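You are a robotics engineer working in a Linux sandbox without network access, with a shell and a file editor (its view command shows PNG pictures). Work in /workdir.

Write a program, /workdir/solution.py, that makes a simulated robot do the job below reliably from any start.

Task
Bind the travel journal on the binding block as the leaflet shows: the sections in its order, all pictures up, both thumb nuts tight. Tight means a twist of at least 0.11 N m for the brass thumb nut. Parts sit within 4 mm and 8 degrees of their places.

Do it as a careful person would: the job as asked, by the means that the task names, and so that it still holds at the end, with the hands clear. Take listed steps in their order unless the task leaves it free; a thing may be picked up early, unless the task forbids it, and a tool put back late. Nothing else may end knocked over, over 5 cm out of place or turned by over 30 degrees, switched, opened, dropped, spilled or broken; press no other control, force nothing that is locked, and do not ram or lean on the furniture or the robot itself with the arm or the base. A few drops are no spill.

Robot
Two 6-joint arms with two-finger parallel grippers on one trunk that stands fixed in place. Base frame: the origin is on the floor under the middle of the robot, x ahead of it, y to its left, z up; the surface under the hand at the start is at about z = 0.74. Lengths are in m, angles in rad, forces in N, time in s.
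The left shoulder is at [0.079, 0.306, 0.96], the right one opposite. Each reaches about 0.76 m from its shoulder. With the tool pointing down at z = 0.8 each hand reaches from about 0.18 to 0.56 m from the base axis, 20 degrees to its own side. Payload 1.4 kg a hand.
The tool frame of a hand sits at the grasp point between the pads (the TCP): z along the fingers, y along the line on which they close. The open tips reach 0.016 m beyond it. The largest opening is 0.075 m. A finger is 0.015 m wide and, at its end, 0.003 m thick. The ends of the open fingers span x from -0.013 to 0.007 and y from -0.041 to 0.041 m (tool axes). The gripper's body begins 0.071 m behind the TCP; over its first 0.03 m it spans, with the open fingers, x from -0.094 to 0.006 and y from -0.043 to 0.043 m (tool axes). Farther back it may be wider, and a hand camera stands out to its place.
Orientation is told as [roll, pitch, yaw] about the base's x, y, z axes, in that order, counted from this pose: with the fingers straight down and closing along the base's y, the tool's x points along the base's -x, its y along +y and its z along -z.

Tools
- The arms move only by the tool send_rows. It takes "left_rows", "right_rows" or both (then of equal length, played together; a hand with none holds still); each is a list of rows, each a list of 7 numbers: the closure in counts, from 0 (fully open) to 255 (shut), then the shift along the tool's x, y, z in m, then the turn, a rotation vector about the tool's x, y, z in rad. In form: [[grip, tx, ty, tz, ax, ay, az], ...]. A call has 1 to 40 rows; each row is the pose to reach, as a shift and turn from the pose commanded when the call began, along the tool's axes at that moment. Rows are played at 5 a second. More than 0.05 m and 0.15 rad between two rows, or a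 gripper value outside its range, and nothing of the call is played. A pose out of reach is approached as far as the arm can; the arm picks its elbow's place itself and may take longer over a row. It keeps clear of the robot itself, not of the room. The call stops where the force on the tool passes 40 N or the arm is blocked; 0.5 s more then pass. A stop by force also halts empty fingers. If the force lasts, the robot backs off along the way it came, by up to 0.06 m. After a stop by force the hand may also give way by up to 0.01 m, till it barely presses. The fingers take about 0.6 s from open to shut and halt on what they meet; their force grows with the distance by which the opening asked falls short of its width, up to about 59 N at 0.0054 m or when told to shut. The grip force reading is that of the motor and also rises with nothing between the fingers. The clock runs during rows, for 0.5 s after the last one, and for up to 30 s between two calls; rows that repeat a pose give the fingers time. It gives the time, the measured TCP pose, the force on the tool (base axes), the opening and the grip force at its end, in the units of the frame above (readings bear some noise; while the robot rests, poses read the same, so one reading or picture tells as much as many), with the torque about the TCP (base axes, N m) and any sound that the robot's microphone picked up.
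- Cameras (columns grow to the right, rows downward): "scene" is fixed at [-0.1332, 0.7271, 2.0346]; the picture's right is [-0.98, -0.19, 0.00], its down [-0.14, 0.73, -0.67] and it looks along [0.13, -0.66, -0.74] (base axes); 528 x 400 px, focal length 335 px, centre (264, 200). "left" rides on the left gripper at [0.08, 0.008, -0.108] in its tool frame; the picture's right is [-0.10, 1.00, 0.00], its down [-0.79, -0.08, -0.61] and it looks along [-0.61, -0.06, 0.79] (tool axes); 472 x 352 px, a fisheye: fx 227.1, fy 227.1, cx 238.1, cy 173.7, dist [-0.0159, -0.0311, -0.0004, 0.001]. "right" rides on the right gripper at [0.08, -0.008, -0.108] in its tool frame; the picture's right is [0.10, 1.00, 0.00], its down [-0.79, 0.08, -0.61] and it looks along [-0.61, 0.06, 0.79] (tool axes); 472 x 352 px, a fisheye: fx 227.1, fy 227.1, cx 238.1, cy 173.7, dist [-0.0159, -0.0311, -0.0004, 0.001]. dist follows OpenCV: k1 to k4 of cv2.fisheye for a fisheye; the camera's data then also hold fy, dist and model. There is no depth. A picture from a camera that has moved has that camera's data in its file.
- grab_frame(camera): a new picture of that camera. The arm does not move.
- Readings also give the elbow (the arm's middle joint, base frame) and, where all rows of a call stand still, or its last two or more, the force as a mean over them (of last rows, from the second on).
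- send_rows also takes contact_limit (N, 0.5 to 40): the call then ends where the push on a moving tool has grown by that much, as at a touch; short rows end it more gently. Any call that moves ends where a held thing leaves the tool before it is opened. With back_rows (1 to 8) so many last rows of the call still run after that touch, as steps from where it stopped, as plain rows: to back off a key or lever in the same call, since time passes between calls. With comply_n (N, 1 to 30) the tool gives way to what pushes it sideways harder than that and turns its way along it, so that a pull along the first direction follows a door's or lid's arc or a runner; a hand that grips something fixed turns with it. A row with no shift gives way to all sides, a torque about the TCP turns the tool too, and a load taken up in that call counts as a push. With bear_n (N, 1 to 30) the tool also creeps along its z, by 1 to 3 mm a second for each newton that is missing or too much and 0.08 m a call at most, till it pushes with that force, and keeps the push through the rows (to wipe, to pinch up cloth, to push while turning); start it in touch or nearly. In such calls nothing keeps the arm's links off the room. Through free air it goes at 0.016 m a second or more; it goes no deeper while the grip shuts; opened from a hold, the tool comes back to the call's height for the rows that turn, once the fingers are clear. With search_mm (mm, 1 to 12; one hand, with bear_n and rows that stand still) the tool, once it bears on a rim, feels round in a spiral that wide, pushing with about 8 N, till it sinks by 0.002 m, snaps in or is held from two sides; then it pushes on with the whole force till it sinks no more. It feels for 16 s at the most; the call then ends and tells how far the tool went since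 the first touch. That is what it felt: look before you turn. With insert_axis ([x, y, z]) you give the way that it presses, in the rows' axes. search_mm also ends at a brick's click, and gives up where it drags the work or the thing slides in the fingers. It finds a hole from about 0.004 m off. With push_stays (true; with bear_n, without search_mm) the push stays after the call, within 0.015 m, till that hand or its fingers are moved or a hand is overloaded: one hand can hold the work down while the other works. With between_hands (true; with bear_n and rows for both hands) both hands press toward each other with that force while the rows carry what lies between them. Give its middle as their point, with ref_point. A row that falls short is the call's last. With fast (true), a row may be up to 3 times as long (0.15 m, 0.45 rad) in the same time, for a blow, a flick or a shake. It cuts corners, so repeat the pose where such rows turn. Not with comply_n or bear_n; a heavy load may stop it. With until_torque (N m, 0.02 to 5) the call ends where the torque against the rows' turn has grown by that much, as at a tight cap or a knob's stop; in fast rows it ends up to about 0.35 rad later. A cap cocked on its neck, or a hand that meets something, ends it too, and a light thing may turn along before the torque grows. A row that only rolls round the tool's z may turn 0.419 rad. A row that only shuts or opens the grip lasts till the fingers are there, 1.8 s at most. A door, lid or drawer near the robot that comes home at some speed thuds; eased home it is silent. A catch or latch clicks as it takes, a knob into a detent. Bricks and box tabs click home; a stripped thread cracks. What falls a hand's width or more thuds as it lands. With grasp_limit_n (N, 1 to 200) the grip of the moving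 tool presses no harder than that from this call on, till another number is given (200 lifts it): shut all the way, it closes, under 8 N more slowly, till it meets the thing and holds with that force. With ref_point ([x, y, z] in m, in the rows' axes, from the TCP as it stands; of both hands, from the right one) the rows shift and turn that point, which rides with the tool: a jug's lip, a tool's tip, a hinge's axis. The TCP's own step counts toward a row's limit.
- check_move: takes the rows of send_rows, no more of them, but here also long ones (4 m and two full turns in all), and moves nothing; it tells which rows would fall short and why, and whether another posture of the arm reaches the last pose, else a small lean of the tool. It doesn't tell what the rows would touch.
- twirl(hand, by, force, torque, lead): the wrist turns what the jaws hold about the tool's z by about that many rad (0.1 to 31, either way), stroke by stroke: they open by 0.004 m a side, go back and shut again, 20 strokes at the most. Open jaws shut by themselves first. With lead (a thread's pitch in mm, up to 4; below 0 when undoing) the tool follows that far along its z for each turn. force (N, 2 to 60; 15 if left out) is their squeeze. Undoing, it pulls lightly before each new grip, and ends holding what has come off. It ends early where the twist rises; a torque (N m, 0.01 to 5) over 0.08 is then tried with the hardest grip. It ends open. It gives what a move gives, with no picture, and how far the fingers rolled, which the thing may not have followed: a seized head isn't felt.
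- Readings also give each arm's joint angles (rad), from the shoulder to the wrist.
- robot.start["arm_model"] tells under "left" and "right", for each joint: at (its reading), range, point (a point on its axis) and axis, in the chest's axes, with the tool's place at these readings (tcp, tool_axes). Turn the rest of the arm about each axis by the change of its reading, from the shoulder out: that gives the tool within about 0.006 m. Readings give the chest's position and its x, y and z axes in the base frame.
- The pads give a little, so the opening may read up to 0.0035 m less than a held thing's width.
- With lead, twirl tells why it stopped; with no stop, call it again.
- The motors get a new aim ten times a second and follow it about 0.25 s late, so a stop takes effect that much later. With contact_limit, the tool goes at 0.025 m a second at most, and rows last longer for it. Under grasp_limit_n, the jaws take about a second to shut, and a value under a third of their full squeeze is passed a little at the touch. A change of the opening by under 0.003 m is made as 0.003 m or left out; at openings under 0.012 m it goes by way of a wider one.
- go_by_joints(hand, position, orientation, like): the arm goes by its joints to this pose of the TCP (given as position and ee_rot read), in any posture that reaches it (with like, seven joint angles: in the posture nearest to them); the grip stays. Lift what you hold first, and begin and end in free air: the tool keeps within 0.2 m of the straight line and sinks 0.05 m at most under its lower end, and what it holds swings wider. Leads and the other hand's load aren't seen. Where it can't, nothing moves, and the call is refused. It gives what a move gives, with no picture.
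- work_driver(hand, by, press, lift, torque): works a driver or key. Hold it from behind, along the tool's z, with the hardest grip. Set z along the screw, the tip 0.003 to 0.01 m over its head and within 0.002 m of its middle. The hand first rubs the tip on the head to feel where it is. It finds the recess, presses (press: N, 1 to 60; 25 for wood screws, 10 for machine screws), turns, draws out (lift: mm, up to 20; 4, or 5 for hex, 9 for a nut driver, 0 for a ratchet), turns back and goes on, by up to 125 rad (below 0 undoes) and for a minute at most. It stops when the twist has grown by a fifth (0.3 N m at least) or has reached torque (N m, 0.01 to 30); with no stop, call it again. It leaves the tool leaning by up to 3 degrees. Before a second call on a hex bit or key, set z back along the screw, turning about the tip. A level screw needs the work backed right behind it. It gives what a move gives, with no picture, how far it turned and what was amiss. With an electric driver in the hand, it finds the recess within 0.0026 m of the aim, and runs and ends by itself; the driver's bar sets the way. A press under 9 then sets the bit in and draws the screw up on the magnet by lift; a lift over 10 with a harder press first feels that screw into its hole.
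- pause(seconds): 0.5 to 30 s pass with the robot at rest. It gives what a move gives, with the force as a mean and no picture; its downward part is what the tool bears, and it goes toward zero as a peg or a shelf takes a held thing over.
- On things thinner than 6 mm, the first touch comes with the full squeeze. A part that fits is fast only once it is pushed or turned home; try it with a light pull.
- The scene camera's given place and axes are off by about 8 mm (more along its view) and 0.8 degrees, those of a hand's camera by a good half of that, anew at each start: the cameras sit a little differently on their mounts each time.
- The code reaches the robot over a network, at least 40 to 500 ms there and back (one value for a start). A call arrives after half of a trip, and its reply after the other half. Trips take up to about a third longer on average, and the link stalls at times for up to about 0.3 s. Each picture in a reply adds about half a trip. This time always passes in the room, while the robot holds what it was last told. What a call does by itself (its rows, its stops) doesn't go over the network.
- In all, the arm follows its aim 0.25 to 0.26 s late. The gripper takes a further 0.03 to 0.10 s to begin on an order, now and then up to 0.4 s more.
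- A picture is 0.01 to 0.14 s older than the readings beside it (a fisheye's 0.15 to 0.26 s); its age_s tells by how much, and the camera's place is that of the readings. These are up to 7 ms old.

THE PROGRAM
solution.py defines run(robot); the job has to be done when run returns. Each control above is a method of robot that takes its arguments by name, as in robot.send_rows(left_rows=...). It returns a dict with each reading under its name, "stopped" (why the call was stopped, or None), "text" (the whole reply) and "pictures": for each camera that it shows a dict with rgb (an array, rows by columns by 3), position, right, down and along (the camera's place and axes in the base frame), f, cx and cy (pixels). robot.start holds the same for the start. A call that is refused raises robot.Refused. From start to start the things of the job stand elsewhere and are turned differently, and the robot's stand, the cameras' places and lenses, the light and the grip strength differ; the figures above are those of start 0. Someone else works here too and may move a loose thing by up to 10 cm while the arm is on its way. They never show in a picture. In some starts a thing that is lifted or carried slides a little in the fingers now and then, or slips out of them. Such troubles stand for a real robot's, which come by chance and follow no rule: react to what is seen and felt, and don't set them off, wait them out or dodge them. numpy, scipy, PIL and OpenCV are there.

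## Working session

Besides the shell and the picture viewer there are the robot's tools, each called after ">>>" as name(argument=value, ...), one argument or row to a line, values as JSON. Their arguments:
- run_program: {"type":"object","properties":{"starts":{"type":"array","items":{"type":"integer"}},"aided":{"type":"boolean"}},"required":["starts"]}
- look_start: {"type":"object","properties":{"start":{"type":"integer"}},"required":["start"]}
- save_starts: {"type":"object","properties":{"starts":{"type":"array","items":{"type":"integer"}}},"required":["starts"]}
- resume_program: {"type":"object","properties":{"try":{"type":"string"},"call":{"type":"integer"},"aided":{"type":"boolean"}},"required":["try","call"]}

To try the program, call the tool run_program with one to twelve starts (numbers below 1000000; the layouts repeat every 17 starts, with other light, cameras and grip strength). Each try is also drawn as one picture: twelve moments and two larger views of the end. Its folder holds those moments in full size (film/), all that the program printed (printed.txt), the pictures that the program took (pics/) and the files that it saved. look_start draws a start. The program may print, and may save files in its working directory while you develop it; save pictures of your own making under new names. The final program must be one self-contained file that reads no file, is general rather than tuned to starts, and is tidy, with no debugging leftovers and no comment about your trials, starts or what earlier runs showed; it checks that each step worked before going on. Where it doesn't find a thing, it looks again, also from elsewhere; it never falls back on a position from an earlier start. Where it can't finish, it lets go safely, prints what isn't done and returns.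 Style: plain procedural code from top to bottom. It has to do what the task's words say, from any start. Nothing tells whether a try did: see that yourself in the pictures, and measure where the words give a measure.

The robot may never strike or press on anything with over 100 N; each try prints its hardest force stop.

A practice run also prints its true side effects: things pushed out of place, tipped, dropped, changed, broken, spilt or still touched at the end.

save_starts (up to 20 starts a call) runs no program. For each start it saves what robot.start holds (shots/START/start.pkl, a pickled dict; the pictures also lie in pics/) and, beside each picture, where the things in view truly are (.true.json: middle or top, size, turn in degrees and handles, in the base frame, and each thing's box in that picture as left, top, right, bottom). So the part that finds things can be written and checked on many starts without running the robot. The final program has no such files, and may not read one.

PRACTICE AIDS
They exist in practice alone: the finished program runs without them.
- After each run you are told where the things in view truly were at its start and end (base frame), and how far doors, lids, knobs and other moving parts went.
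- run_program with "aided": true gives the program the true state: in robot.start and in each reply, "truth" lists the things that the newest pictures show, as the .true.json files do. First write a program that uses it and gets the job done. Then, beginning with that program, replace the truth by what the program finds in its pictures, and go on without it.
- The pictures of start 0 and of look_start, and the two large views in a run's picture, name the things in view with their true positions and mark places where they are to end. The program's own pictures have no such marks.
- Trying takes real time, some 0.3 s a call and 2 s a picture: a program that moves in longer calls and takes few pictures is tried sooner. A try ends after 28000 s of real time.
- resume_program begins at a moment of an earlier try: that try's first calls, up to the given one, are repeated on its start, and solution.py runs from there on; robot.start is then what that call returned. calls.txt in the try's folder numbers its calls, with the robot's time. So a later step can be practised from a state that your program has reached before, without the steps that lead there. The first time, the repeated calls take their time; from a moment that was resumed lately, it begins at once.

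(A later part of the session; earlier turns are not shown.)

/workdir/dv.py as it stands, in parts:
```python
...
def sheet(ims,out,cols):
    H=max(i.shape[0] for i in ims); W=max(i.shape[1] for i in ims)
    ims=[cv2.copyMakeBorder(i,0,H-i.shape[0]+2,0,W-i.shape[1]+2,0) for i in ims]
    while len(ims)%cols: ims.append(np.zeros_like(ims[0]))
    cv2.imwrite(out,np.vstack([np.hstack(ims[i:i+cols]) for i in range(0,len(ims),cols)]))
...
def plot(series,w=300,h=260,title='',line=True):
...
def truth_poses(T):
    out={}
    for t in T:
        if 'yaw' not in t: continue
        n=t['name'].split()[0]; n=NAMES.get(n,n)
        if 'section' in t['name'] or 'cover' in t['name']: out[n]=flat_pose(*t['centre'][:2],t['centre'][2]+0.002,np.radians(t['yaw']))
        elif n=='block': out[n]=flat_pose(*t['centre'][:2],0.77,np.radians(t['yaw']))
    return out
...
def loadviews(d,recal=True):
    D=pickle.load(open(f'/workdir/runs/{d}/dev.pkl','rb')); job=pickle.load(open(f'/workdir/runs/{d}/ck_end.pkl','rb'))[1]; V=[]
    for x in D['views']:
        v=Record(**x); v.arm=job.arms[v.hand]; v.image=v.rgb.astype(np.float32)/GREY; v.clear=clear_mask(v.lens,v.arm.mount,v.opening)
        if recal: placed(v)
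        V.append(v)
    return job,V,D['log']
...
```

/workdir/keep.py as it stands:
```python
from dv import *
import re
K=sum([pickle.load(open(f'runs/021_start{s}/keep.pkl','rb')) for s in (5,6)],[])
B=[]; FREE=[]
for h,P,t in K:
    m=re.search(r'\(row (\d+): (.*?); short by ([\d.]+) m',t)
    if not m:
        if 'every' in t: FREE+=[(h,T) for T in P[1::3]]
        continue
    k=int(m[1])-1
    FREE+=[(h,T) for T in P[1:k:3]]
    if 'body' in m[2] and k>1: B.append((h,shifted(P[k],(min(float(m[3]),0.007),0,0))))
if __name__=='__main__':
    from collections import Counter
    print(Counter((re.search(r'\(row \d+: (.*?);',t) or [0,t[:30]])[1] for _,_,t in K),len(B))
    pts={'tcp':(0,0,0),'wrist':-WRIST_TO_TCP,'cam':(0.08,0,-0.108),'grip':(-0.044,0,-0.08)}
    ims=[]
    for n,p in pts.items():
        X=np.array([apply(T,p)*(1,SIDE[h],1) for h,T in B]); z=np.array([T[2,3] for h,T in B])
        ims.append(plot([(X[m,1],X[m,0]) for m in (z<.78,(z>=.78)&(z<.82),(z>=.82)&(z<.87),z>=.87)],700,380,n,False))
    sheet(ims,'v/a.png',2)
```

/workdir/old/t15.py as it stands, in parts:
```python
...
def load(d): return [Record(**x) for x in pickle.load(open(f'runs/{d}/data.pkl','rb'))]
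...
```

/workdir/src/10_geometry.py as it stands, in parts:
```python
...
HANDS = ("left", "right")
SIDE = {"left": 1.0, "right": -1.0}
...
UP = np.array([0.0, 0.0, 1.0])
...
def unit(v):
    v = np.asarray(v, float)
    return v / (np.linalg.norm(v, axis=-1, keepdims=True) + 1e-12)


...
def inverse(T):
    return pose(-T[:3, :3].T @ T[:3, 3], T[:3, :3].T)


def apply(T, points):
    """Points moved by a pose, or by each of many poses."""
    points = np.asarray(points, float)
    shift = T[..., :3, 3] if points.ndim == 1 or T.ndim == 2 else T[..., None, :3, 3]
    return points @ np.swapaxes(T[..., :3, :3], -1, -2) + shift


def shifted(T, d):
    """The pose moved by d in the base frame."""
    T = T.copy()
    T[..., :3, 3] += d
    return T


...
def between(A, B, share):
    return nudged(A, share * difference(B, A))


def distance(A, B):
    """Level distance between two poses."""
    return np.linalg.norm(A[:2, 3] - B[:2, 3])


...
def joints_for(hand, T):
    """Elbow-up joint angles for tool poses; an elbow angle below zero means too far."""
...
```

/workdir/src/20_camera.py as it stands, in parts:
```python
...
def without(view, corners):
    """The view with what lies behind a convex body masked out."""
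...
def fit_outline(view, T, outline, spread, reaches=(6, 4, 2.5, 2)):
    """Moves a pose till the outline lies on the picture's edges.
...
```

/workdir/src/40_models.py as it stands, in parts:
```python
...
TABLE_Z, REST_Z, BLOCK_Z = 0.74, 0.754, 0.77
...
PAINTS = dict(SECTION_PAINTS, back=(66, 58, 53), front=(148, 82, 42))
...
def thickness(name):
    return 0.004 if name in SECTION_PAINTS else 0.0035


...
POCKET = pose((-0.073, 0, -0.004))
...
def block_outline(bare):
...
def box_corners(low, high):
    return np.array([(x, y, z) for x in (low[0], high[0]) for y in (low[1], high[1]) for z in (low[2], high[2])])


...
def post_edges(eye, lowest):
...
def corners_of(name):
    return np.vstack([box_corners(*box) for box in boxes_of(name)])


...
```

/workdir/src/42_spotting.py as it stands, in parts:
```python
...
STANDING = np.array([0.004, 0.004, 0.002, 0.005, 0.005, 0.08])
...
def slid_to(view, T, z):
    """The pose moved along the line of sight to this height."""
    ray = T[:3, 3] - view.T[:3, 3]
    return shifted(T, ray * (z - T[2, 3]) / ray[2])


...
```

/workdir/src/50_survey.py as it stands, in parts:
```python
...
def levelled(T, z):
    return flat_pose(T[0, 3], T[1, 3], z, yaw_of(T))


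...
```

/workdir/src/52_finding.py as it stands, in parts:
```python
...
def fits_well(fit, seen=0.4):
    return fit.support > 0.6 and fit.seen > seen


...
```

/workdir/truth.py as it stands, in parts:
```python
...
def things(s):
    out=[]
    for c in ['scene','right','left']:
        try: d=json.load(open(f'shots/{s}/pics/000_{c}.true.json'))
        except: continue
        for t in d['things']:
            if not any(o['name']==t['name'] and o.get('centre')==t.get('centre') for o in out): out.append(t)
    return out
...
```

View /workdir/v/a.png

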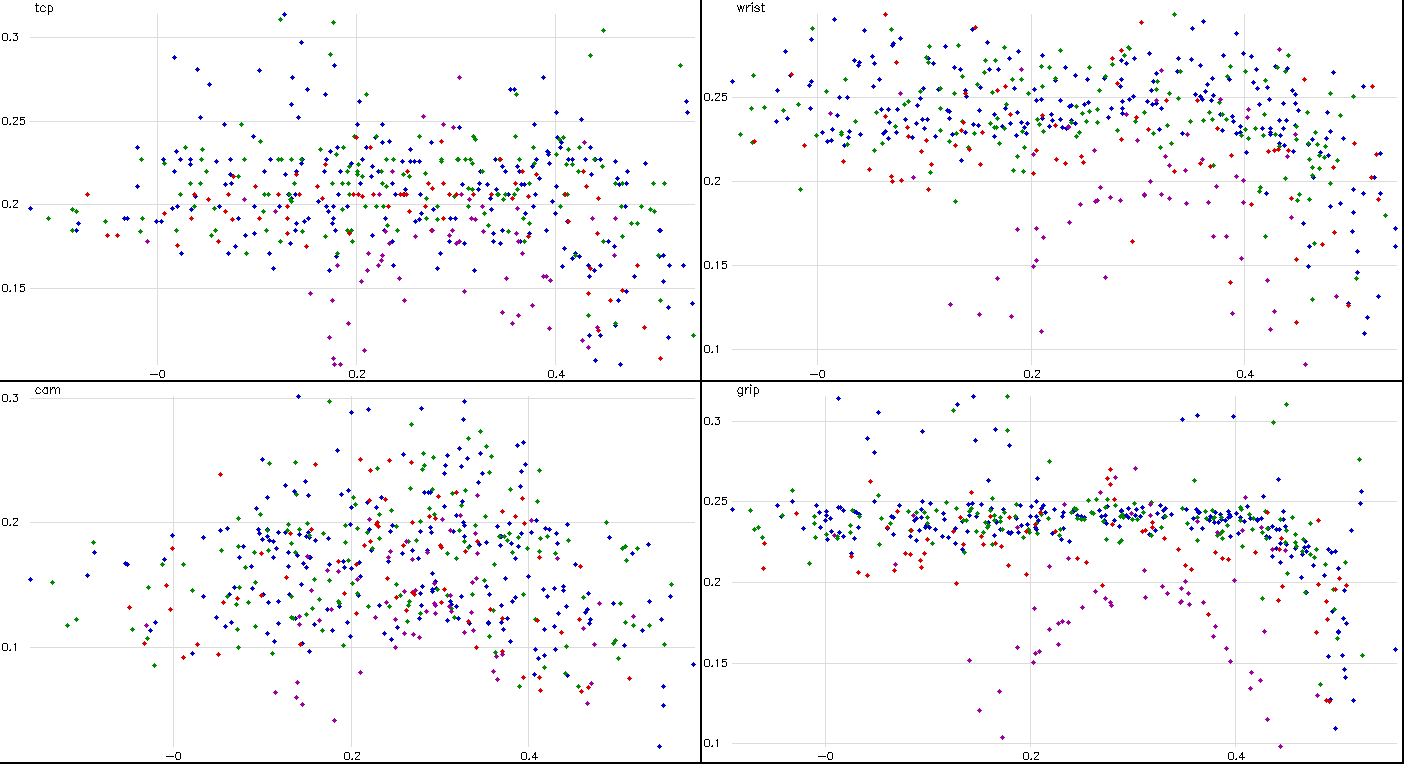

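```bash
cd /workdir; cat > keep2.py <<'EOF'
from keep import *
from scipy.optimize import least_squares
M=np.array([[1,1,1,1]]).T
def mir(h,T): return T
TB=np.array([T for h,T in B]); SB=np.array([SIDE[h] for h,T in B]); TF=np.array([T for h,T in FREE]); SF=np.array([SIDE[h] for h,T in FREE])
X=apply(TB,np.array((-0.044,0,-0.08)))
m=X[:,0]>0.253
print(np.c_[X[m]*1e3,apply(TB,np.array((0.08,0,-0.108)))[m]*1e3,TB[m,:3,3]*1e3,np.degrees(np.arccos(-TB[m,2,2]))].round()[:22])
print(np.array([joints_for(h,T) for (h,T),k in zip(B,m) if k])[:22])
L=pickle.load(open('lay.pkl','rb'))
for s,T in sorted(L.items()): print(s,[(t['name'].split()[0] if 'nut' not in t['name'] else 'nut',int(t['centre'][0]*1e3),int(t['centre'][1]*1e3),t['yaw']) for t in T if 'centre' in t and t['centre'][0]<0.262 and any(k in t['name'] for k in('section','cover','nut','washer','bar'))])
EOF
python keep2.py
```

```text
[[ 270.  303. 1018.  151.  294.  975.  276.  303.  927.   32.]
 [ 301.  348.  838.  181.  388.  850.  269.  359.  753.    7.]
 [ 256. -269.  970.  136. -239.  939.  253. -268.  879.   27.]
 [ 311.  129.  864.  191.  142.  824.  314.  128.  773.   31.]
 [ 264.  442.  866.  183.  344.  859.  251.  426.  777.   16.]
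 [ 257.  -32.  841.  184.  -90.  928.  196.  -81.  794.   30.]
 [ 263.  159.  840.  194.   53.  834.  252.  142.  752.   16.]
 [ 275.  219.  877.  183.  133.  859.  266.  210.  787.   21.]
 [ 265.  207.  868.  194.  105.  840.  262.  203.  777.   26.]
 [ 316.  145.  839.  189.  150.  830.  297.  145.  750.   17.]
 [ 294.   94.  862.  186.  160.  848.  280.  103.  772.   19.]
 [ 285. -180.  870.  195.  -96.  838.  283. -178.  779.   27.]
 [ 263.  360.  866.  187.  413.  953.  199.  405.  820.   31.]
 [ 304.  363.  835.  181.  333.  850.  269.  355.  751.    6.]
 [ 295.  178.  871.  194.  106.  844.  290.  175.  780.   25.]
 [ 265.  276.  906.  144.  268.  947.  213.  273.  831.    6.]
 [ 280.  -48.  840.  172. -112.  858.  248.  -67.  757.    4.]
 [ 299. -437.  881.  177. -412.  861.  289. -435.  790.   22.]
 [ 307. -125.  886.  190. -153.  845.  311. -124.  795.   32.]
 [ 276. -520.  885.  186. -444.  838.  283. -526.  794.   34.]
 [ 261.  278.  881.  185.  222.  966.  199.  232.  832.   29.]
 [ 295.  166.  845.  186.  100.  852.  269.  151.  759.   10.]]
[[-0.   -0.58  2.5   0.66  1.53 -0.07]
 [ 0.22  0.3   2.54  0.2   1.63  0.54]
 [ 0.25 -0.5   2.62  0.6   1.78  0.44]
 [-0.68  0.28  2.52 -0.12  1.29 -0.5 ]
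 [ 0.58  0.13  2.61  0.14  1.49 -0.29]
 [-0.92  0.72  1.83  0.58  2.1  -1.6 ]
 [-0.7   0.36  2.44  0.38  1.3  -1.7 ]
 [-0.49  0.09  2.58  0.34  1.22 -1.22]
 [-0.59  0.18  2.55  0.41  1.12 -1.56]
 [-0.59  0.39  2.41  0.09  1.42 -0.53]
 [-0.74  0.32  2.39  0.11  1.51 -0.18]
 [ 0.64  0.23  2.47  0.35  2.04  1.37]
 [ 0.14  0.37  2.35  0.83  1.22  0.68]
 [ 0.25  0.33  2.51  0.2   1.57  0.01]
 [-0.61  0.22  2.47  0.29  1.16 -1.2 ]
 [-0.11  0.02  2.47  0.75  1.59 -0.17]
 [ 0.86  0.53  2.12  0.42  1.6   0.32]
 [-0.56  0.13  2.54  0.11  1.44 -0.34]
 [ 0.68  0.17  2.52 -0.06  1.8   0.39]
 [-0.81  0.18  2.56 -0.19  1.51 -0.09]
 [ 0.02  0.3   2.36  0.91  1.86 -0.56]
 [-0.57  0.35  2.41  0.31  1.42 -1.11]]
0 []
1 []
2 []
3 []
4 [('nut', 257, 5, 159.0)]
5 [('black', 250, 62, -103.0), ('yellow', 214, 269, -88.0), ('orange', 209, -192, -92.0), ('nut', 233, -68, -12.0)]
6 [('black', 257, 59, -86.0), ('nut', 260, -354, 176.0)]
7 []
8 []
9 []
10 []
11 [('black', 221, 74, -101.0), ('yellow', 224, 306, -82.0), ('orange', 223, -130, -95.0)]
12 []
13 []
14 [('nut', 210, -135, -151.0)]
15 []
16 [('black', 257, 216, -90.0), ('nut', 258, -226, -117.0), ('nut', 217, 76, -103.0)]
```

```bash
cd /workdir; cat > keep2.py <<'EOF'
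from keep import *
from scipy.optimize import least_squares
TB=np.array([T for h,T in B]); TF=np.array([T for h,T in FREE])
def room(p,T,detail=False):
    gx,z0,z1,rg,cx,cz,rc,x0,y0,zb,zt,rs,st=p
    P=apply(T,np.array([(gx,0,z0),(gx,0,(z0+z1)/2),(gx,0,z1),(cx,0,cz)])); r=np.array([rg,rg,rg,rc])
    P[...,1]=np.abs(P[...,1])
    d1=np.linalg.norm(np.maximum(np.stack([P[...,0]-x0,P[...,1]-y0,np.maximum(zb-P[...,2],P[...,2]-zt)],-1),0),axis=-1)-r
    d2=np.linalg.norm(np.stack([P[...,0]-.06,P[...,1]-.3,np.maximum(P[...,2]-st,0)],-1),axis=-1)-rs-r
    d=np.concatenate([d1,d2],-1)
    return (d.min(-1),d.argmin(-1)) if detail else d.min(-1)
p0=np.array([-.044,-.05,-.12,.09,.08,-.108,.04,.15,.4,.8,.9,.05,1.0])
res=least_squares(lambda p:np.r_[room(p,TB),np.minimum(room(p,TF),0),(p-p0)*.02],p0,loss='soft_l1',f_scale=.002)
p=res.x; print(p*1e3); e,k=room(p,TB,True); print(np.percentile(e*1e3,[0,1,5,25,50,75,95,99,100]),np.bincount(k),(room(p,TF)<-.003).mean())
for i in np.argsort(-np.abs(e))[:8]: print(round(e[i]*1e3),k[i],TB[i,:3,3]*1e3,apply(TB[i],np.array((-.044,0,-.08)))*1e3,apply(TB[i],np.array((.08,0,-.108)))*1e3,joints_for(B[i][0],TB[i]))
EOF
python keep2.py
```

```text
[ -36.53  -63.4   -44.35    0.     78.28 -110.32    0.    244.16  511.07  797.12  983.62   50.   1000.  ]
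[-0.   -0.   -0.   -0.   -0.   -0.   -0.    0.    0.03] [446   4   4  44] 0.0
0 0 [141.   537.63 753.96] [177.69 505.53 831.16] [ 85.81 585.92 866.59] [1.03 0.34 2.51 0.28 1.51 1.75]
0 2 [ 147.   -154.48  929.51] [ 151.56 -141.03 1019.7 ] [ 111.03 -260.48 1003.91] [ 1.01 -0.57  2.43  0.94  1.49 -0.22]
0 0 [ 220.   -236.72  901.26] [ 248.47 -232.83  987.93] [ 122.61 -250.03  992.93] [ 0.36 -0.36  2.42  0.91  1.61  0.22]
0 0 [266.   169.04 776.05] [239.38 115.86 845.33] [291.13 219.24 898.17] [-0.86  0.38  2.36  0.48  1.38  1.17]
0 3 [255.   532.69 755.11] [249.3  521.81 845.58] [195.33 418.8  794.23] [ 0.82  0.33  2.67 -0.48  1.41 -0.22]
0 0 [227.   145.46 773.43] [234.09  97.65 850.89] [216.16 218.61 885.66] [-0.87  0.37  2.33  0.49  1.54  0.55]
0 0 [185.   191.58 807.18] [230.13 206.44 885.15] [113.65 168.09 918.64] [-0.49  0.    2.59  0.57  1.6  -0.81]
0 0 [227.     6.06 771.22] [226.9    2.05 862.44] [230.02 125.59 832.61] [-1.    0.4   2.3   0.06  1.82  0.55]
```

```bash
cd /workdir; cat > keep2.py <<'EOF'
from keep import *
from scipy.optimize import least_squares
TB=np.array([T for h,T in B]); TF=np.array([T for h,T in FREE])
def room(p,T,detail=False):
    gx,z0,z1,rg,cx,cz,rc,x0,y0,zb,zt,rs,st=p
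    P=apply(T,np.array([(gx,0,z0),(gx,0,(z0+z1)/2),(gx,0,z1),(cx,0,cz)])); r=np.array([rg,rg,rg,rc])
    P[...,1]=np.abs(P[...,1])
    o=np.stack([P[...,0]-x0,P[...,1]-y0,np.maximum(zb-P[...,2],P[...,2]-zt)],-1)
    d1=np.linalg.norm(np.maximum(o,0),axis=-1)+np.minimum(o.max(-1),0)-r
    d2=np.linalg.norm(np.stack([P[...,0]-.06,P[...,1]-.3,np.maximum(P[...,2]-st,0)],-1),axis=-1)-rs-r
    d=np.concatenate([d1,d2],-1)
    return (d.min(-1),d.argmin(-1)) if detail else d.min(-1)
p0=np.array([-.044,-.05,-.12,.09,.08,-.108,.04,.15,.4,.8,.88,.05,1.0])
res=least_squares(lambda p:np.r_[room(p,TB),np.minimum(room(p,TF),0),(p-p0)*.05],p0,loss='soft_l1',f_scale=.002)
p=res.x; print(p*1e3); e,k=room(p,TB,True); print(np.percentile(e*1e3,[0,1,5,25,50,75,95,99,100]),np.bincount(k),(room(p,TF)<-.003).mean())
for i in np.argsort(-np.abs(e))[:10]: print(round(e[i]*1e3),k[i],TB[i,:3,3]*1e3,apply(TB[i],np.array((-.044,0,-.08)))*1e3,apply(TB[i],np.array((.08,0,-.108)))*1e3,joints_for(B[i][0],TB[i]))
EOF
python keep2.py
```

```text
[ -42.05  -73.75  -43.2    61.9    81.5  -114.01   10.34  172.33  428.68  809.06  855.26   66.45  985.03]
[-32.89 -19.96 -14.06  -3.44   1.96   5.79  13.44  18.37  20.09] [ 65  61 257  47  14   1  10  43] 0.01279638690252164
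-33 2 [170.   419.86 816.52] [189.86 425.75 905.44] [ 68.15 389.65 898.84] [ 0.84 -0.3   2.76  0.45  1.71  0.53]
-24 2 [163.   406.72 772.15] [216.13 454.86 828.68] [139.59 385.51 902.78] [0.78 0.51 2.31 0.72 1.56 0.04]
-24 2 [164.   433.35 771.76] [212.28 444.14 848.49] [ 93.47 417.59 885.08] [0.74 0.22 2.57 0.41 1.54 0.52]
-21 2 [ 157.   -434.52  774.88] [ 224.02 -443.55  836.23] [ 116.83 -429.11  903.03] [-0.65  0.42  2.4   0.62  1.73 -0.5 ]
-21 2 [169.   424.36 761.51] [216.4  435.91 838.68] [ 97.81 407.01 874.18] [0.7  0.26 2.59 0.35 1.54 0.46]
20 2 [203.    88.21 872.7 ] [211.39  68.86 961.53] [160.87 185.35 955.48] [-0.98 -0.05  2.3   0.62  1.62  0.18]
-20 7 [199.   269.48 852.35] [198.38 269.93 943.65] [ 99.66 341.35 907.39] [-0.05 -0.82  2.85  0.68  1.84  0.51]
20 2 [196.   118.77 871.28] [241.3   85.75 943.34] [145.91 155.27 990.54] [-0.86  0.23  2.05  1.01  1.61 -0.22]
19 2 [192.   459.99 873.35] [220.36 435.69 956.67] [124.78 517.59 974.48] [ 0.74 -0.16  2.39  0.89  1.65  1.44]
-19 1 [178.   448.42 799.17] [205.55 450.55 886.19] [ 78.85 440.73 889.58] [ 0.86 -0.04  2.64  0.4   1.71  0.77]
```

```bash
cd /workdir; cat > keep2.py <<'EOF'
from keep import *
from scipy.optimize import least_squares
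TB=np.array([T for h,T in B]); TF=np.array([T for h,T in FREE])[::3]
def room(p,T,detail=False):
    S=p[:12].reshape(4,3); x0,y0,zb,zt,rs,st=p[12:]
    P=apply(T,np.c_[S[:,0],np.zeros(4),S[:,1]]); r=S[:,2]
    P[...,1]=np.abs(P[...,1])
    o=np.stack([P[...,0]-x0,P[...,1]-y0,np.maximum(zb-P[...,2],P[...,2]-zt)],-1)
    d1=np.linalg.norm(np.maximum(o,0),axis=-1)+np.minimum(o.max(-1),0)-r
    d2=np.linalg.norm(np.stack([P[...,0]-.06,P[...,1]-.3,np.maximum(P[...,2]-st,0)],-1),axis=-1)-rs-r
    d=np.concatenate([d1,d2],-1)
    return (d.min(-1),d.argmin(-1)) if detail else d.min(-1)
p0=np.array([-.02,-.01,.05, -.044,-.06,.08, -.044,-.1,.08, .08,-.108,.03, .16,.42,.8,.87,.05,1.0])
rng=np.random.default_rng(0); best=None
for it in range(14):
    q=(p0 if it<7 else best.x)+rng.normal(0,.012,len(p0))
    res=least_squares(lambda p:np.r_[room(p,TB),np.minimum(room(p,TF),0),(p-p0)*.05],q,loss='soft_l1',f_scale=.002,max_nfev=60)
    if best is None or res.cost<best.cost: best=res
p=best.x; print((p*1e3).round()); e,k=room(p,TB,True); print(np.percentile(e*1e3,[0,1,5,25,50,75,95,99,100]),np.bincount(k),(room(p,TF)<-.003).mean())
for i in np.argsort(-np.abs(e))[:6]: print(round(e[i]*1e3),k[i],TB[i,:3,3]*1e3,apply(TB[i],np.array((-.044,0,-.08)))*1e3,apply(TB[i],np.array((.08,0,-.108)))*1e3,joints_for(B[i][0],TB[i]))
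for s in (0,1):
    m=np.array([h==HANDS[s] for h,T in B]); print(np.median(e[m]), np.median(e[:250]),np.median(e[250:]))
EOF
python keep2.py
```

```text
[ -23.  -10.   45.  -40.  -63.   66.  -69.  -71.   61.   81. -116.   14.  170.  428.  812.  852.   63.  984.]
[-25.57 -22.06 -13.24  -4.38   0.81   4.59   8.91  15.42  17.64] [ 94 288  14  43   4  19   0  36] 0.014672686230248307
-26 0 [170.   419.86 816.52] [189.86 425.75 905.44] [ 68.15 389.65 898.84] [ 0.84 -0.3   2.76  0.45  1.71  0.53]
-25 1 [164.   433.35 771.76] [212.28 444.14 848.49] [ 93.47 417.59 885.08] [0.74 0.22 2.57 0.41 1.54 0.52]
-25 0 [162.   435.66 841.67] [197.27 445.58 925.3 ] [ 75.97 411.46 942.05] [ 0.84 -0.17  2.55  0.69  1.62  0.56]
-23 1 [169.   424.36 761.51] [216.4  435.91 838.68] [ 97.81 407.01 874.18] [0.7  0.26 2.59 0.35 1.54 0.46]
-22 1 [171.    24.18 760.45] [218.    25.81 838.71] [ 95.23  21.56 871.43] [-1.04  0.53  2.13  0.5   1.6  -1.07]
-22 1 [163.   406.72 772.15] [216.13 454.86 828.68] [139.59 385.51 902.78] [0.78 0.51 2.31 0.72 1.56 0.04]
0.0011177681735583325 0.0006358347452482989 0.0012636381277210638
-0.00015039100988618187 0.0006358347452482989 0.0012636381277210638
```

```bash
cd /workdir; cat > keep2.py <<'EOF'
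from keep import *
from scipy.optimize import least_squares
TB=np.array([T for h,T in B]); TF=np.array([T for h,T in FREE])[::4]
def pts(p):
    xa,xb,yh,za,zb,cx,cz,cy,fx=p[:9]
    box=[(x,y,z) for x in(xa,xb) for y in(-yh,yh) for z in np.linspace(za,zb,3)]
    fing=[(x,y,z) for x,yy,z in ((.006,.041,.016),(-.006,.041,.016),(fx,.045,-.035),(.006,.055,-.035)) for y in(-yy,yy)]
    return np.array(box+fing+[(cx,cy,cz),(cx,-cy,cz)])
def room(p,T,detail=False):
    x0,y0,zb,zt,rs,st,m=p[9:]
    P=apply(T,pts(p)); P[...,1]=np.abs(P[...,1])
    o=np.stack([P[...,0]-x0,P[...,1]-y0,np.maximum(zb-P[...,2],P[...,2]-zt)],-1)
    d1=np.linalg.norm(np.maximum(o,0),axis=-1)+np.minimum(o.max(-1),0)-m
    d2=np.linalg.norm(np.stack([P[...,0]-.06,P[...,1]-.3,np.maximum(P[...,2]-st,0)],-1),axis=-1)-rs-m
    d=np.concatenate([d1,d2],-1)
    return (d.min(-1),d.argmin(-1)) if detail else d.min(-1)
p0=np.array([-.094,.006,.05,-.06,-.12,.09,-.108,.01,-.05, .16,.42,.81,.86,.05,1.0,.02])
rng=np.random.default_rng(0); best=None
for it in range(8):
    q=(p0 if it<4 else best.x)+rng.normal(0,.008,len(p0))
    res=least_squares(lambda p:np.r_[room(p,TB),np.minimum(room(p,TF),0),(p-p0)*.05],q,loss='soft_l1',f_scale=.002,max_nfev=50)
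    if best is None or res.cost<best.cost: best=res
p=best.x; print((p*1e3).round()); e,k=room(p,TB,True); print(np.percentile(e*1e3,[0,1,5,25,50,75,95,99,100]),np.bincount(k),(room(p,TF)<-.003).mean())
for i in np.argsort(-np.abs(e))[:6]: print(round(e[i]*1e3),k[i],TB[i,:3,3]*1e3,apply(TB[i],np.array((-.044,0,-.08)))*1e3,apply(TB[i],np.array((.08,0,-.108)))*1e3,joints_for(B[i][0],TB[i]))
y=np.abs(TB[:,1,3]); z=TB[:,2,3]; yaw=np.arctan2(TB[:,1,0],TB[:,0,0])
sheet([plot([(a,e*1e3)],480,300,n,False) for n,a in (('y',y),('z',z),('yaw',yaw))],'v/a.png',3)
EOF
python keep2.py
```

```text
[ -53.    1.   63.  -67.  -54.   95. -121.   12. -114.  149.  426.  796.  853.   45.  999.   17.]
[-16.96 -12.16  -5.46  -1.47  -0.04   2.32   8.81  12.68  19.23] [ 6  1 16  6  0 11 28  5 41 25  1 45 29 37  6  4  5  3 65 58 26 16  0  1  1  2  0  2  1  0  3  4  0  5  3  2  0  0  0  0  0  1 21 18] 0.009029345372460496
19 20 [206.   193.08 795.8 ] [228.02 193.32 884.4 ] [100.99 191.92 879.67] [-0.63 -0.11  2.73  0.31  1.42 -0.63]
-17 42 [ 147.   -154.48  929.51] [ 151.56 -141.03 1019.7 ] [ 111.03 -260.48 1003.91] [ 1.01 -0.57  2.43  0.94  1.49 -0.22]
16 18 [164.   445.67 767.59] [203.11 464.16 847.99] [ 90.78 411.04 874.85] [0.86 0.21 2.58 0.34 1.57 0.41]
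16 42 [237.   428.84 892.2 ] [233.86 425.43 983.38] [152.33 337.11 942.  ] [ 0.57 -0.52  2.61  0.51  1.44 -0.22]
-16 43 [199.   269.48 852.35] [198.38 269.93 943.65] [ 99.66 341.35 907.39] [-0.05 -0.82  2.85  0.68  1.84  0.51]
-15 21 [199.   470.33 771.11] [194.08 469.25 862.28] [ 76.87 443.46 820.37] [ 1.06  0.04  2.83 -0.12  1.98  0.76]
```

View /workdir/v/a.png

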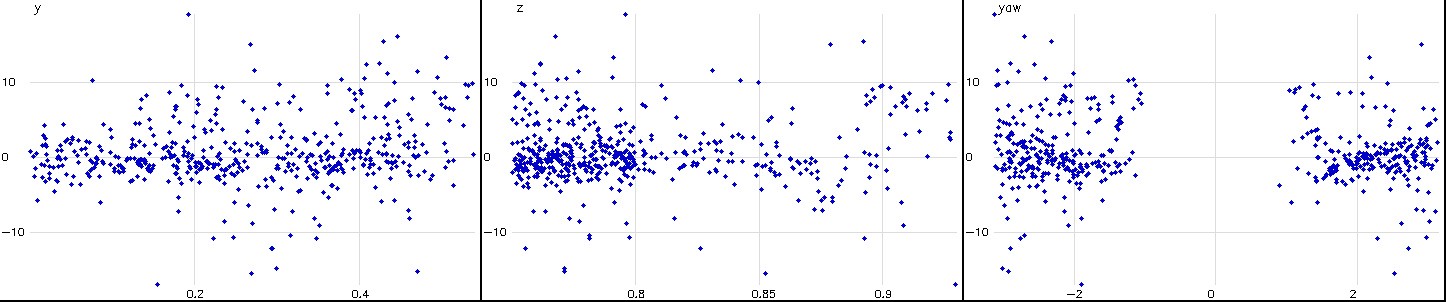

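```bash
cd /workdir; cat > t6.py <<'EOF'
from dv import *
R={}
for d in sys.argv[1:]:
    job,V,log=loadviews(d,False)
    for v in V:
        if v.tag.startswith('look_at_block') and v.held and v.held[0] in PAINTS:
            name,H=v.held; TT=truth_poses(v.truth)
            if name not in TT or 'block' not in TT: continue
            P=v.T@inverse(v.mount)@H; B0=v.things['block']; h=sum(thickness(n) for n,T in v.things.items() if n in PAINTS and distance(T,B0)<.01)
            c=without(without(v,apply(P,corners_of(name))),apply(B0,box_corners((-0.087,-0.031,0),(0.087,0.031,h))))
            f=fit_outline(c,B0,block_outline(False),STANDING*(1,1,.5,1,1,.6),(8,5,3,2,2))
            if not fits_well(f,.15): print('no',v.n,f.support,f.seen); continue
            Bt=TT['block']; hole=lambda T:apply(T,(-.073,0,0))
            def posts(B):
                g=fit_outline(without(v,apply(P,corners_of(name))),B@POCKET,lambda e:post_edges(e,h+.007),(0.001,0.001,0.0003,0.005,0.005,0.02),(3,2,2))
                return shifted(B,(apply(g.T,(0,0,.06))-apply(B@POCKET,(0,0,.06)))*(g.support>.5))
            Bf=levelled(f.T,f.T[2,3]); Bs=slid_to(v,Bf,BLOCK_Z)
            ep=P[:3,3]-TT[name][:3,3]
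            for k,B in dict(prior=B0,free=Bf,slid=Bs,free_p=posts(Bf),slid_p=posts(Bs),prior_p=posts(B0),mix=between(Bs,B0,.5),mix_p=between(posts(Bs),B0,.5)).items():
                e=B[:3,3]-Bt[:3,3]; los=unit((v.T[:3,3]-Bt[:3,3])*(1,1,0)); ax=np.array([Bt[:3,0],Bt[:3,1],UP]); ax[0]*=np.sign(ax[0]@los)
                R.setdefault(k,[]).append(np.r_[ax@e,ax@(e-ep)]*1e3)
for k,a in R.items(): a=np.array(a); print(f'{k:8}',len(a),'mean',a.mean(0),'sd',a.std(0))
EOF
python t6.py 020_start5 020_start6 020_start16
```

```text
no 195 0.6666666666666666 0.13043478260869565
prior    24 mean [ 0.36 -0.83  0.   -0.39 -1.53 -1.06] sd [0.63 0.35 0.   0.75 0.87 1.36]
free     24 mean [ 0.32 -0.16 -0.1  -0.44 -0.85 -1.16] sd [1.12 1.03 1.04 1.08 0.88 0.86]
slid     24 mean [ 0.36 -0.22  0.   -0.39 -0.92 -1.06] sd [1.71 1.17 0.   1.21 1.19 1.36]
free_p   24 mean [ 0.93  0.33 -0.12  0.18 -0.37 -1.18] sd [1.2  1.06 1.1  1.27 0.93 0.86]
slid_p   24 mean [ 1.05  0.16 -0.01  0.29 -0.54 -1.07] sd [1.52 1.37 0.11 1.35 1.37 1.36]
prior_p  24 mean [ 1.29 -0.34 -0.05  0.53 -1.04 -1.11] sd [0.67 0.6  0.11 1.18 0.86 1.36]
mix      24 mean [ 0.36 -0.52  0.   -0.39 -1.22 -1.06] sd [1.07 0.54 0.   0.71 0.79 1.36]
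mix_p    24 mean [ 0.71 -0.34 -0.   -0.05 -1.03 -1.07] sd [0.93 0.6  0.05 0.84 0.82 1.36]
```

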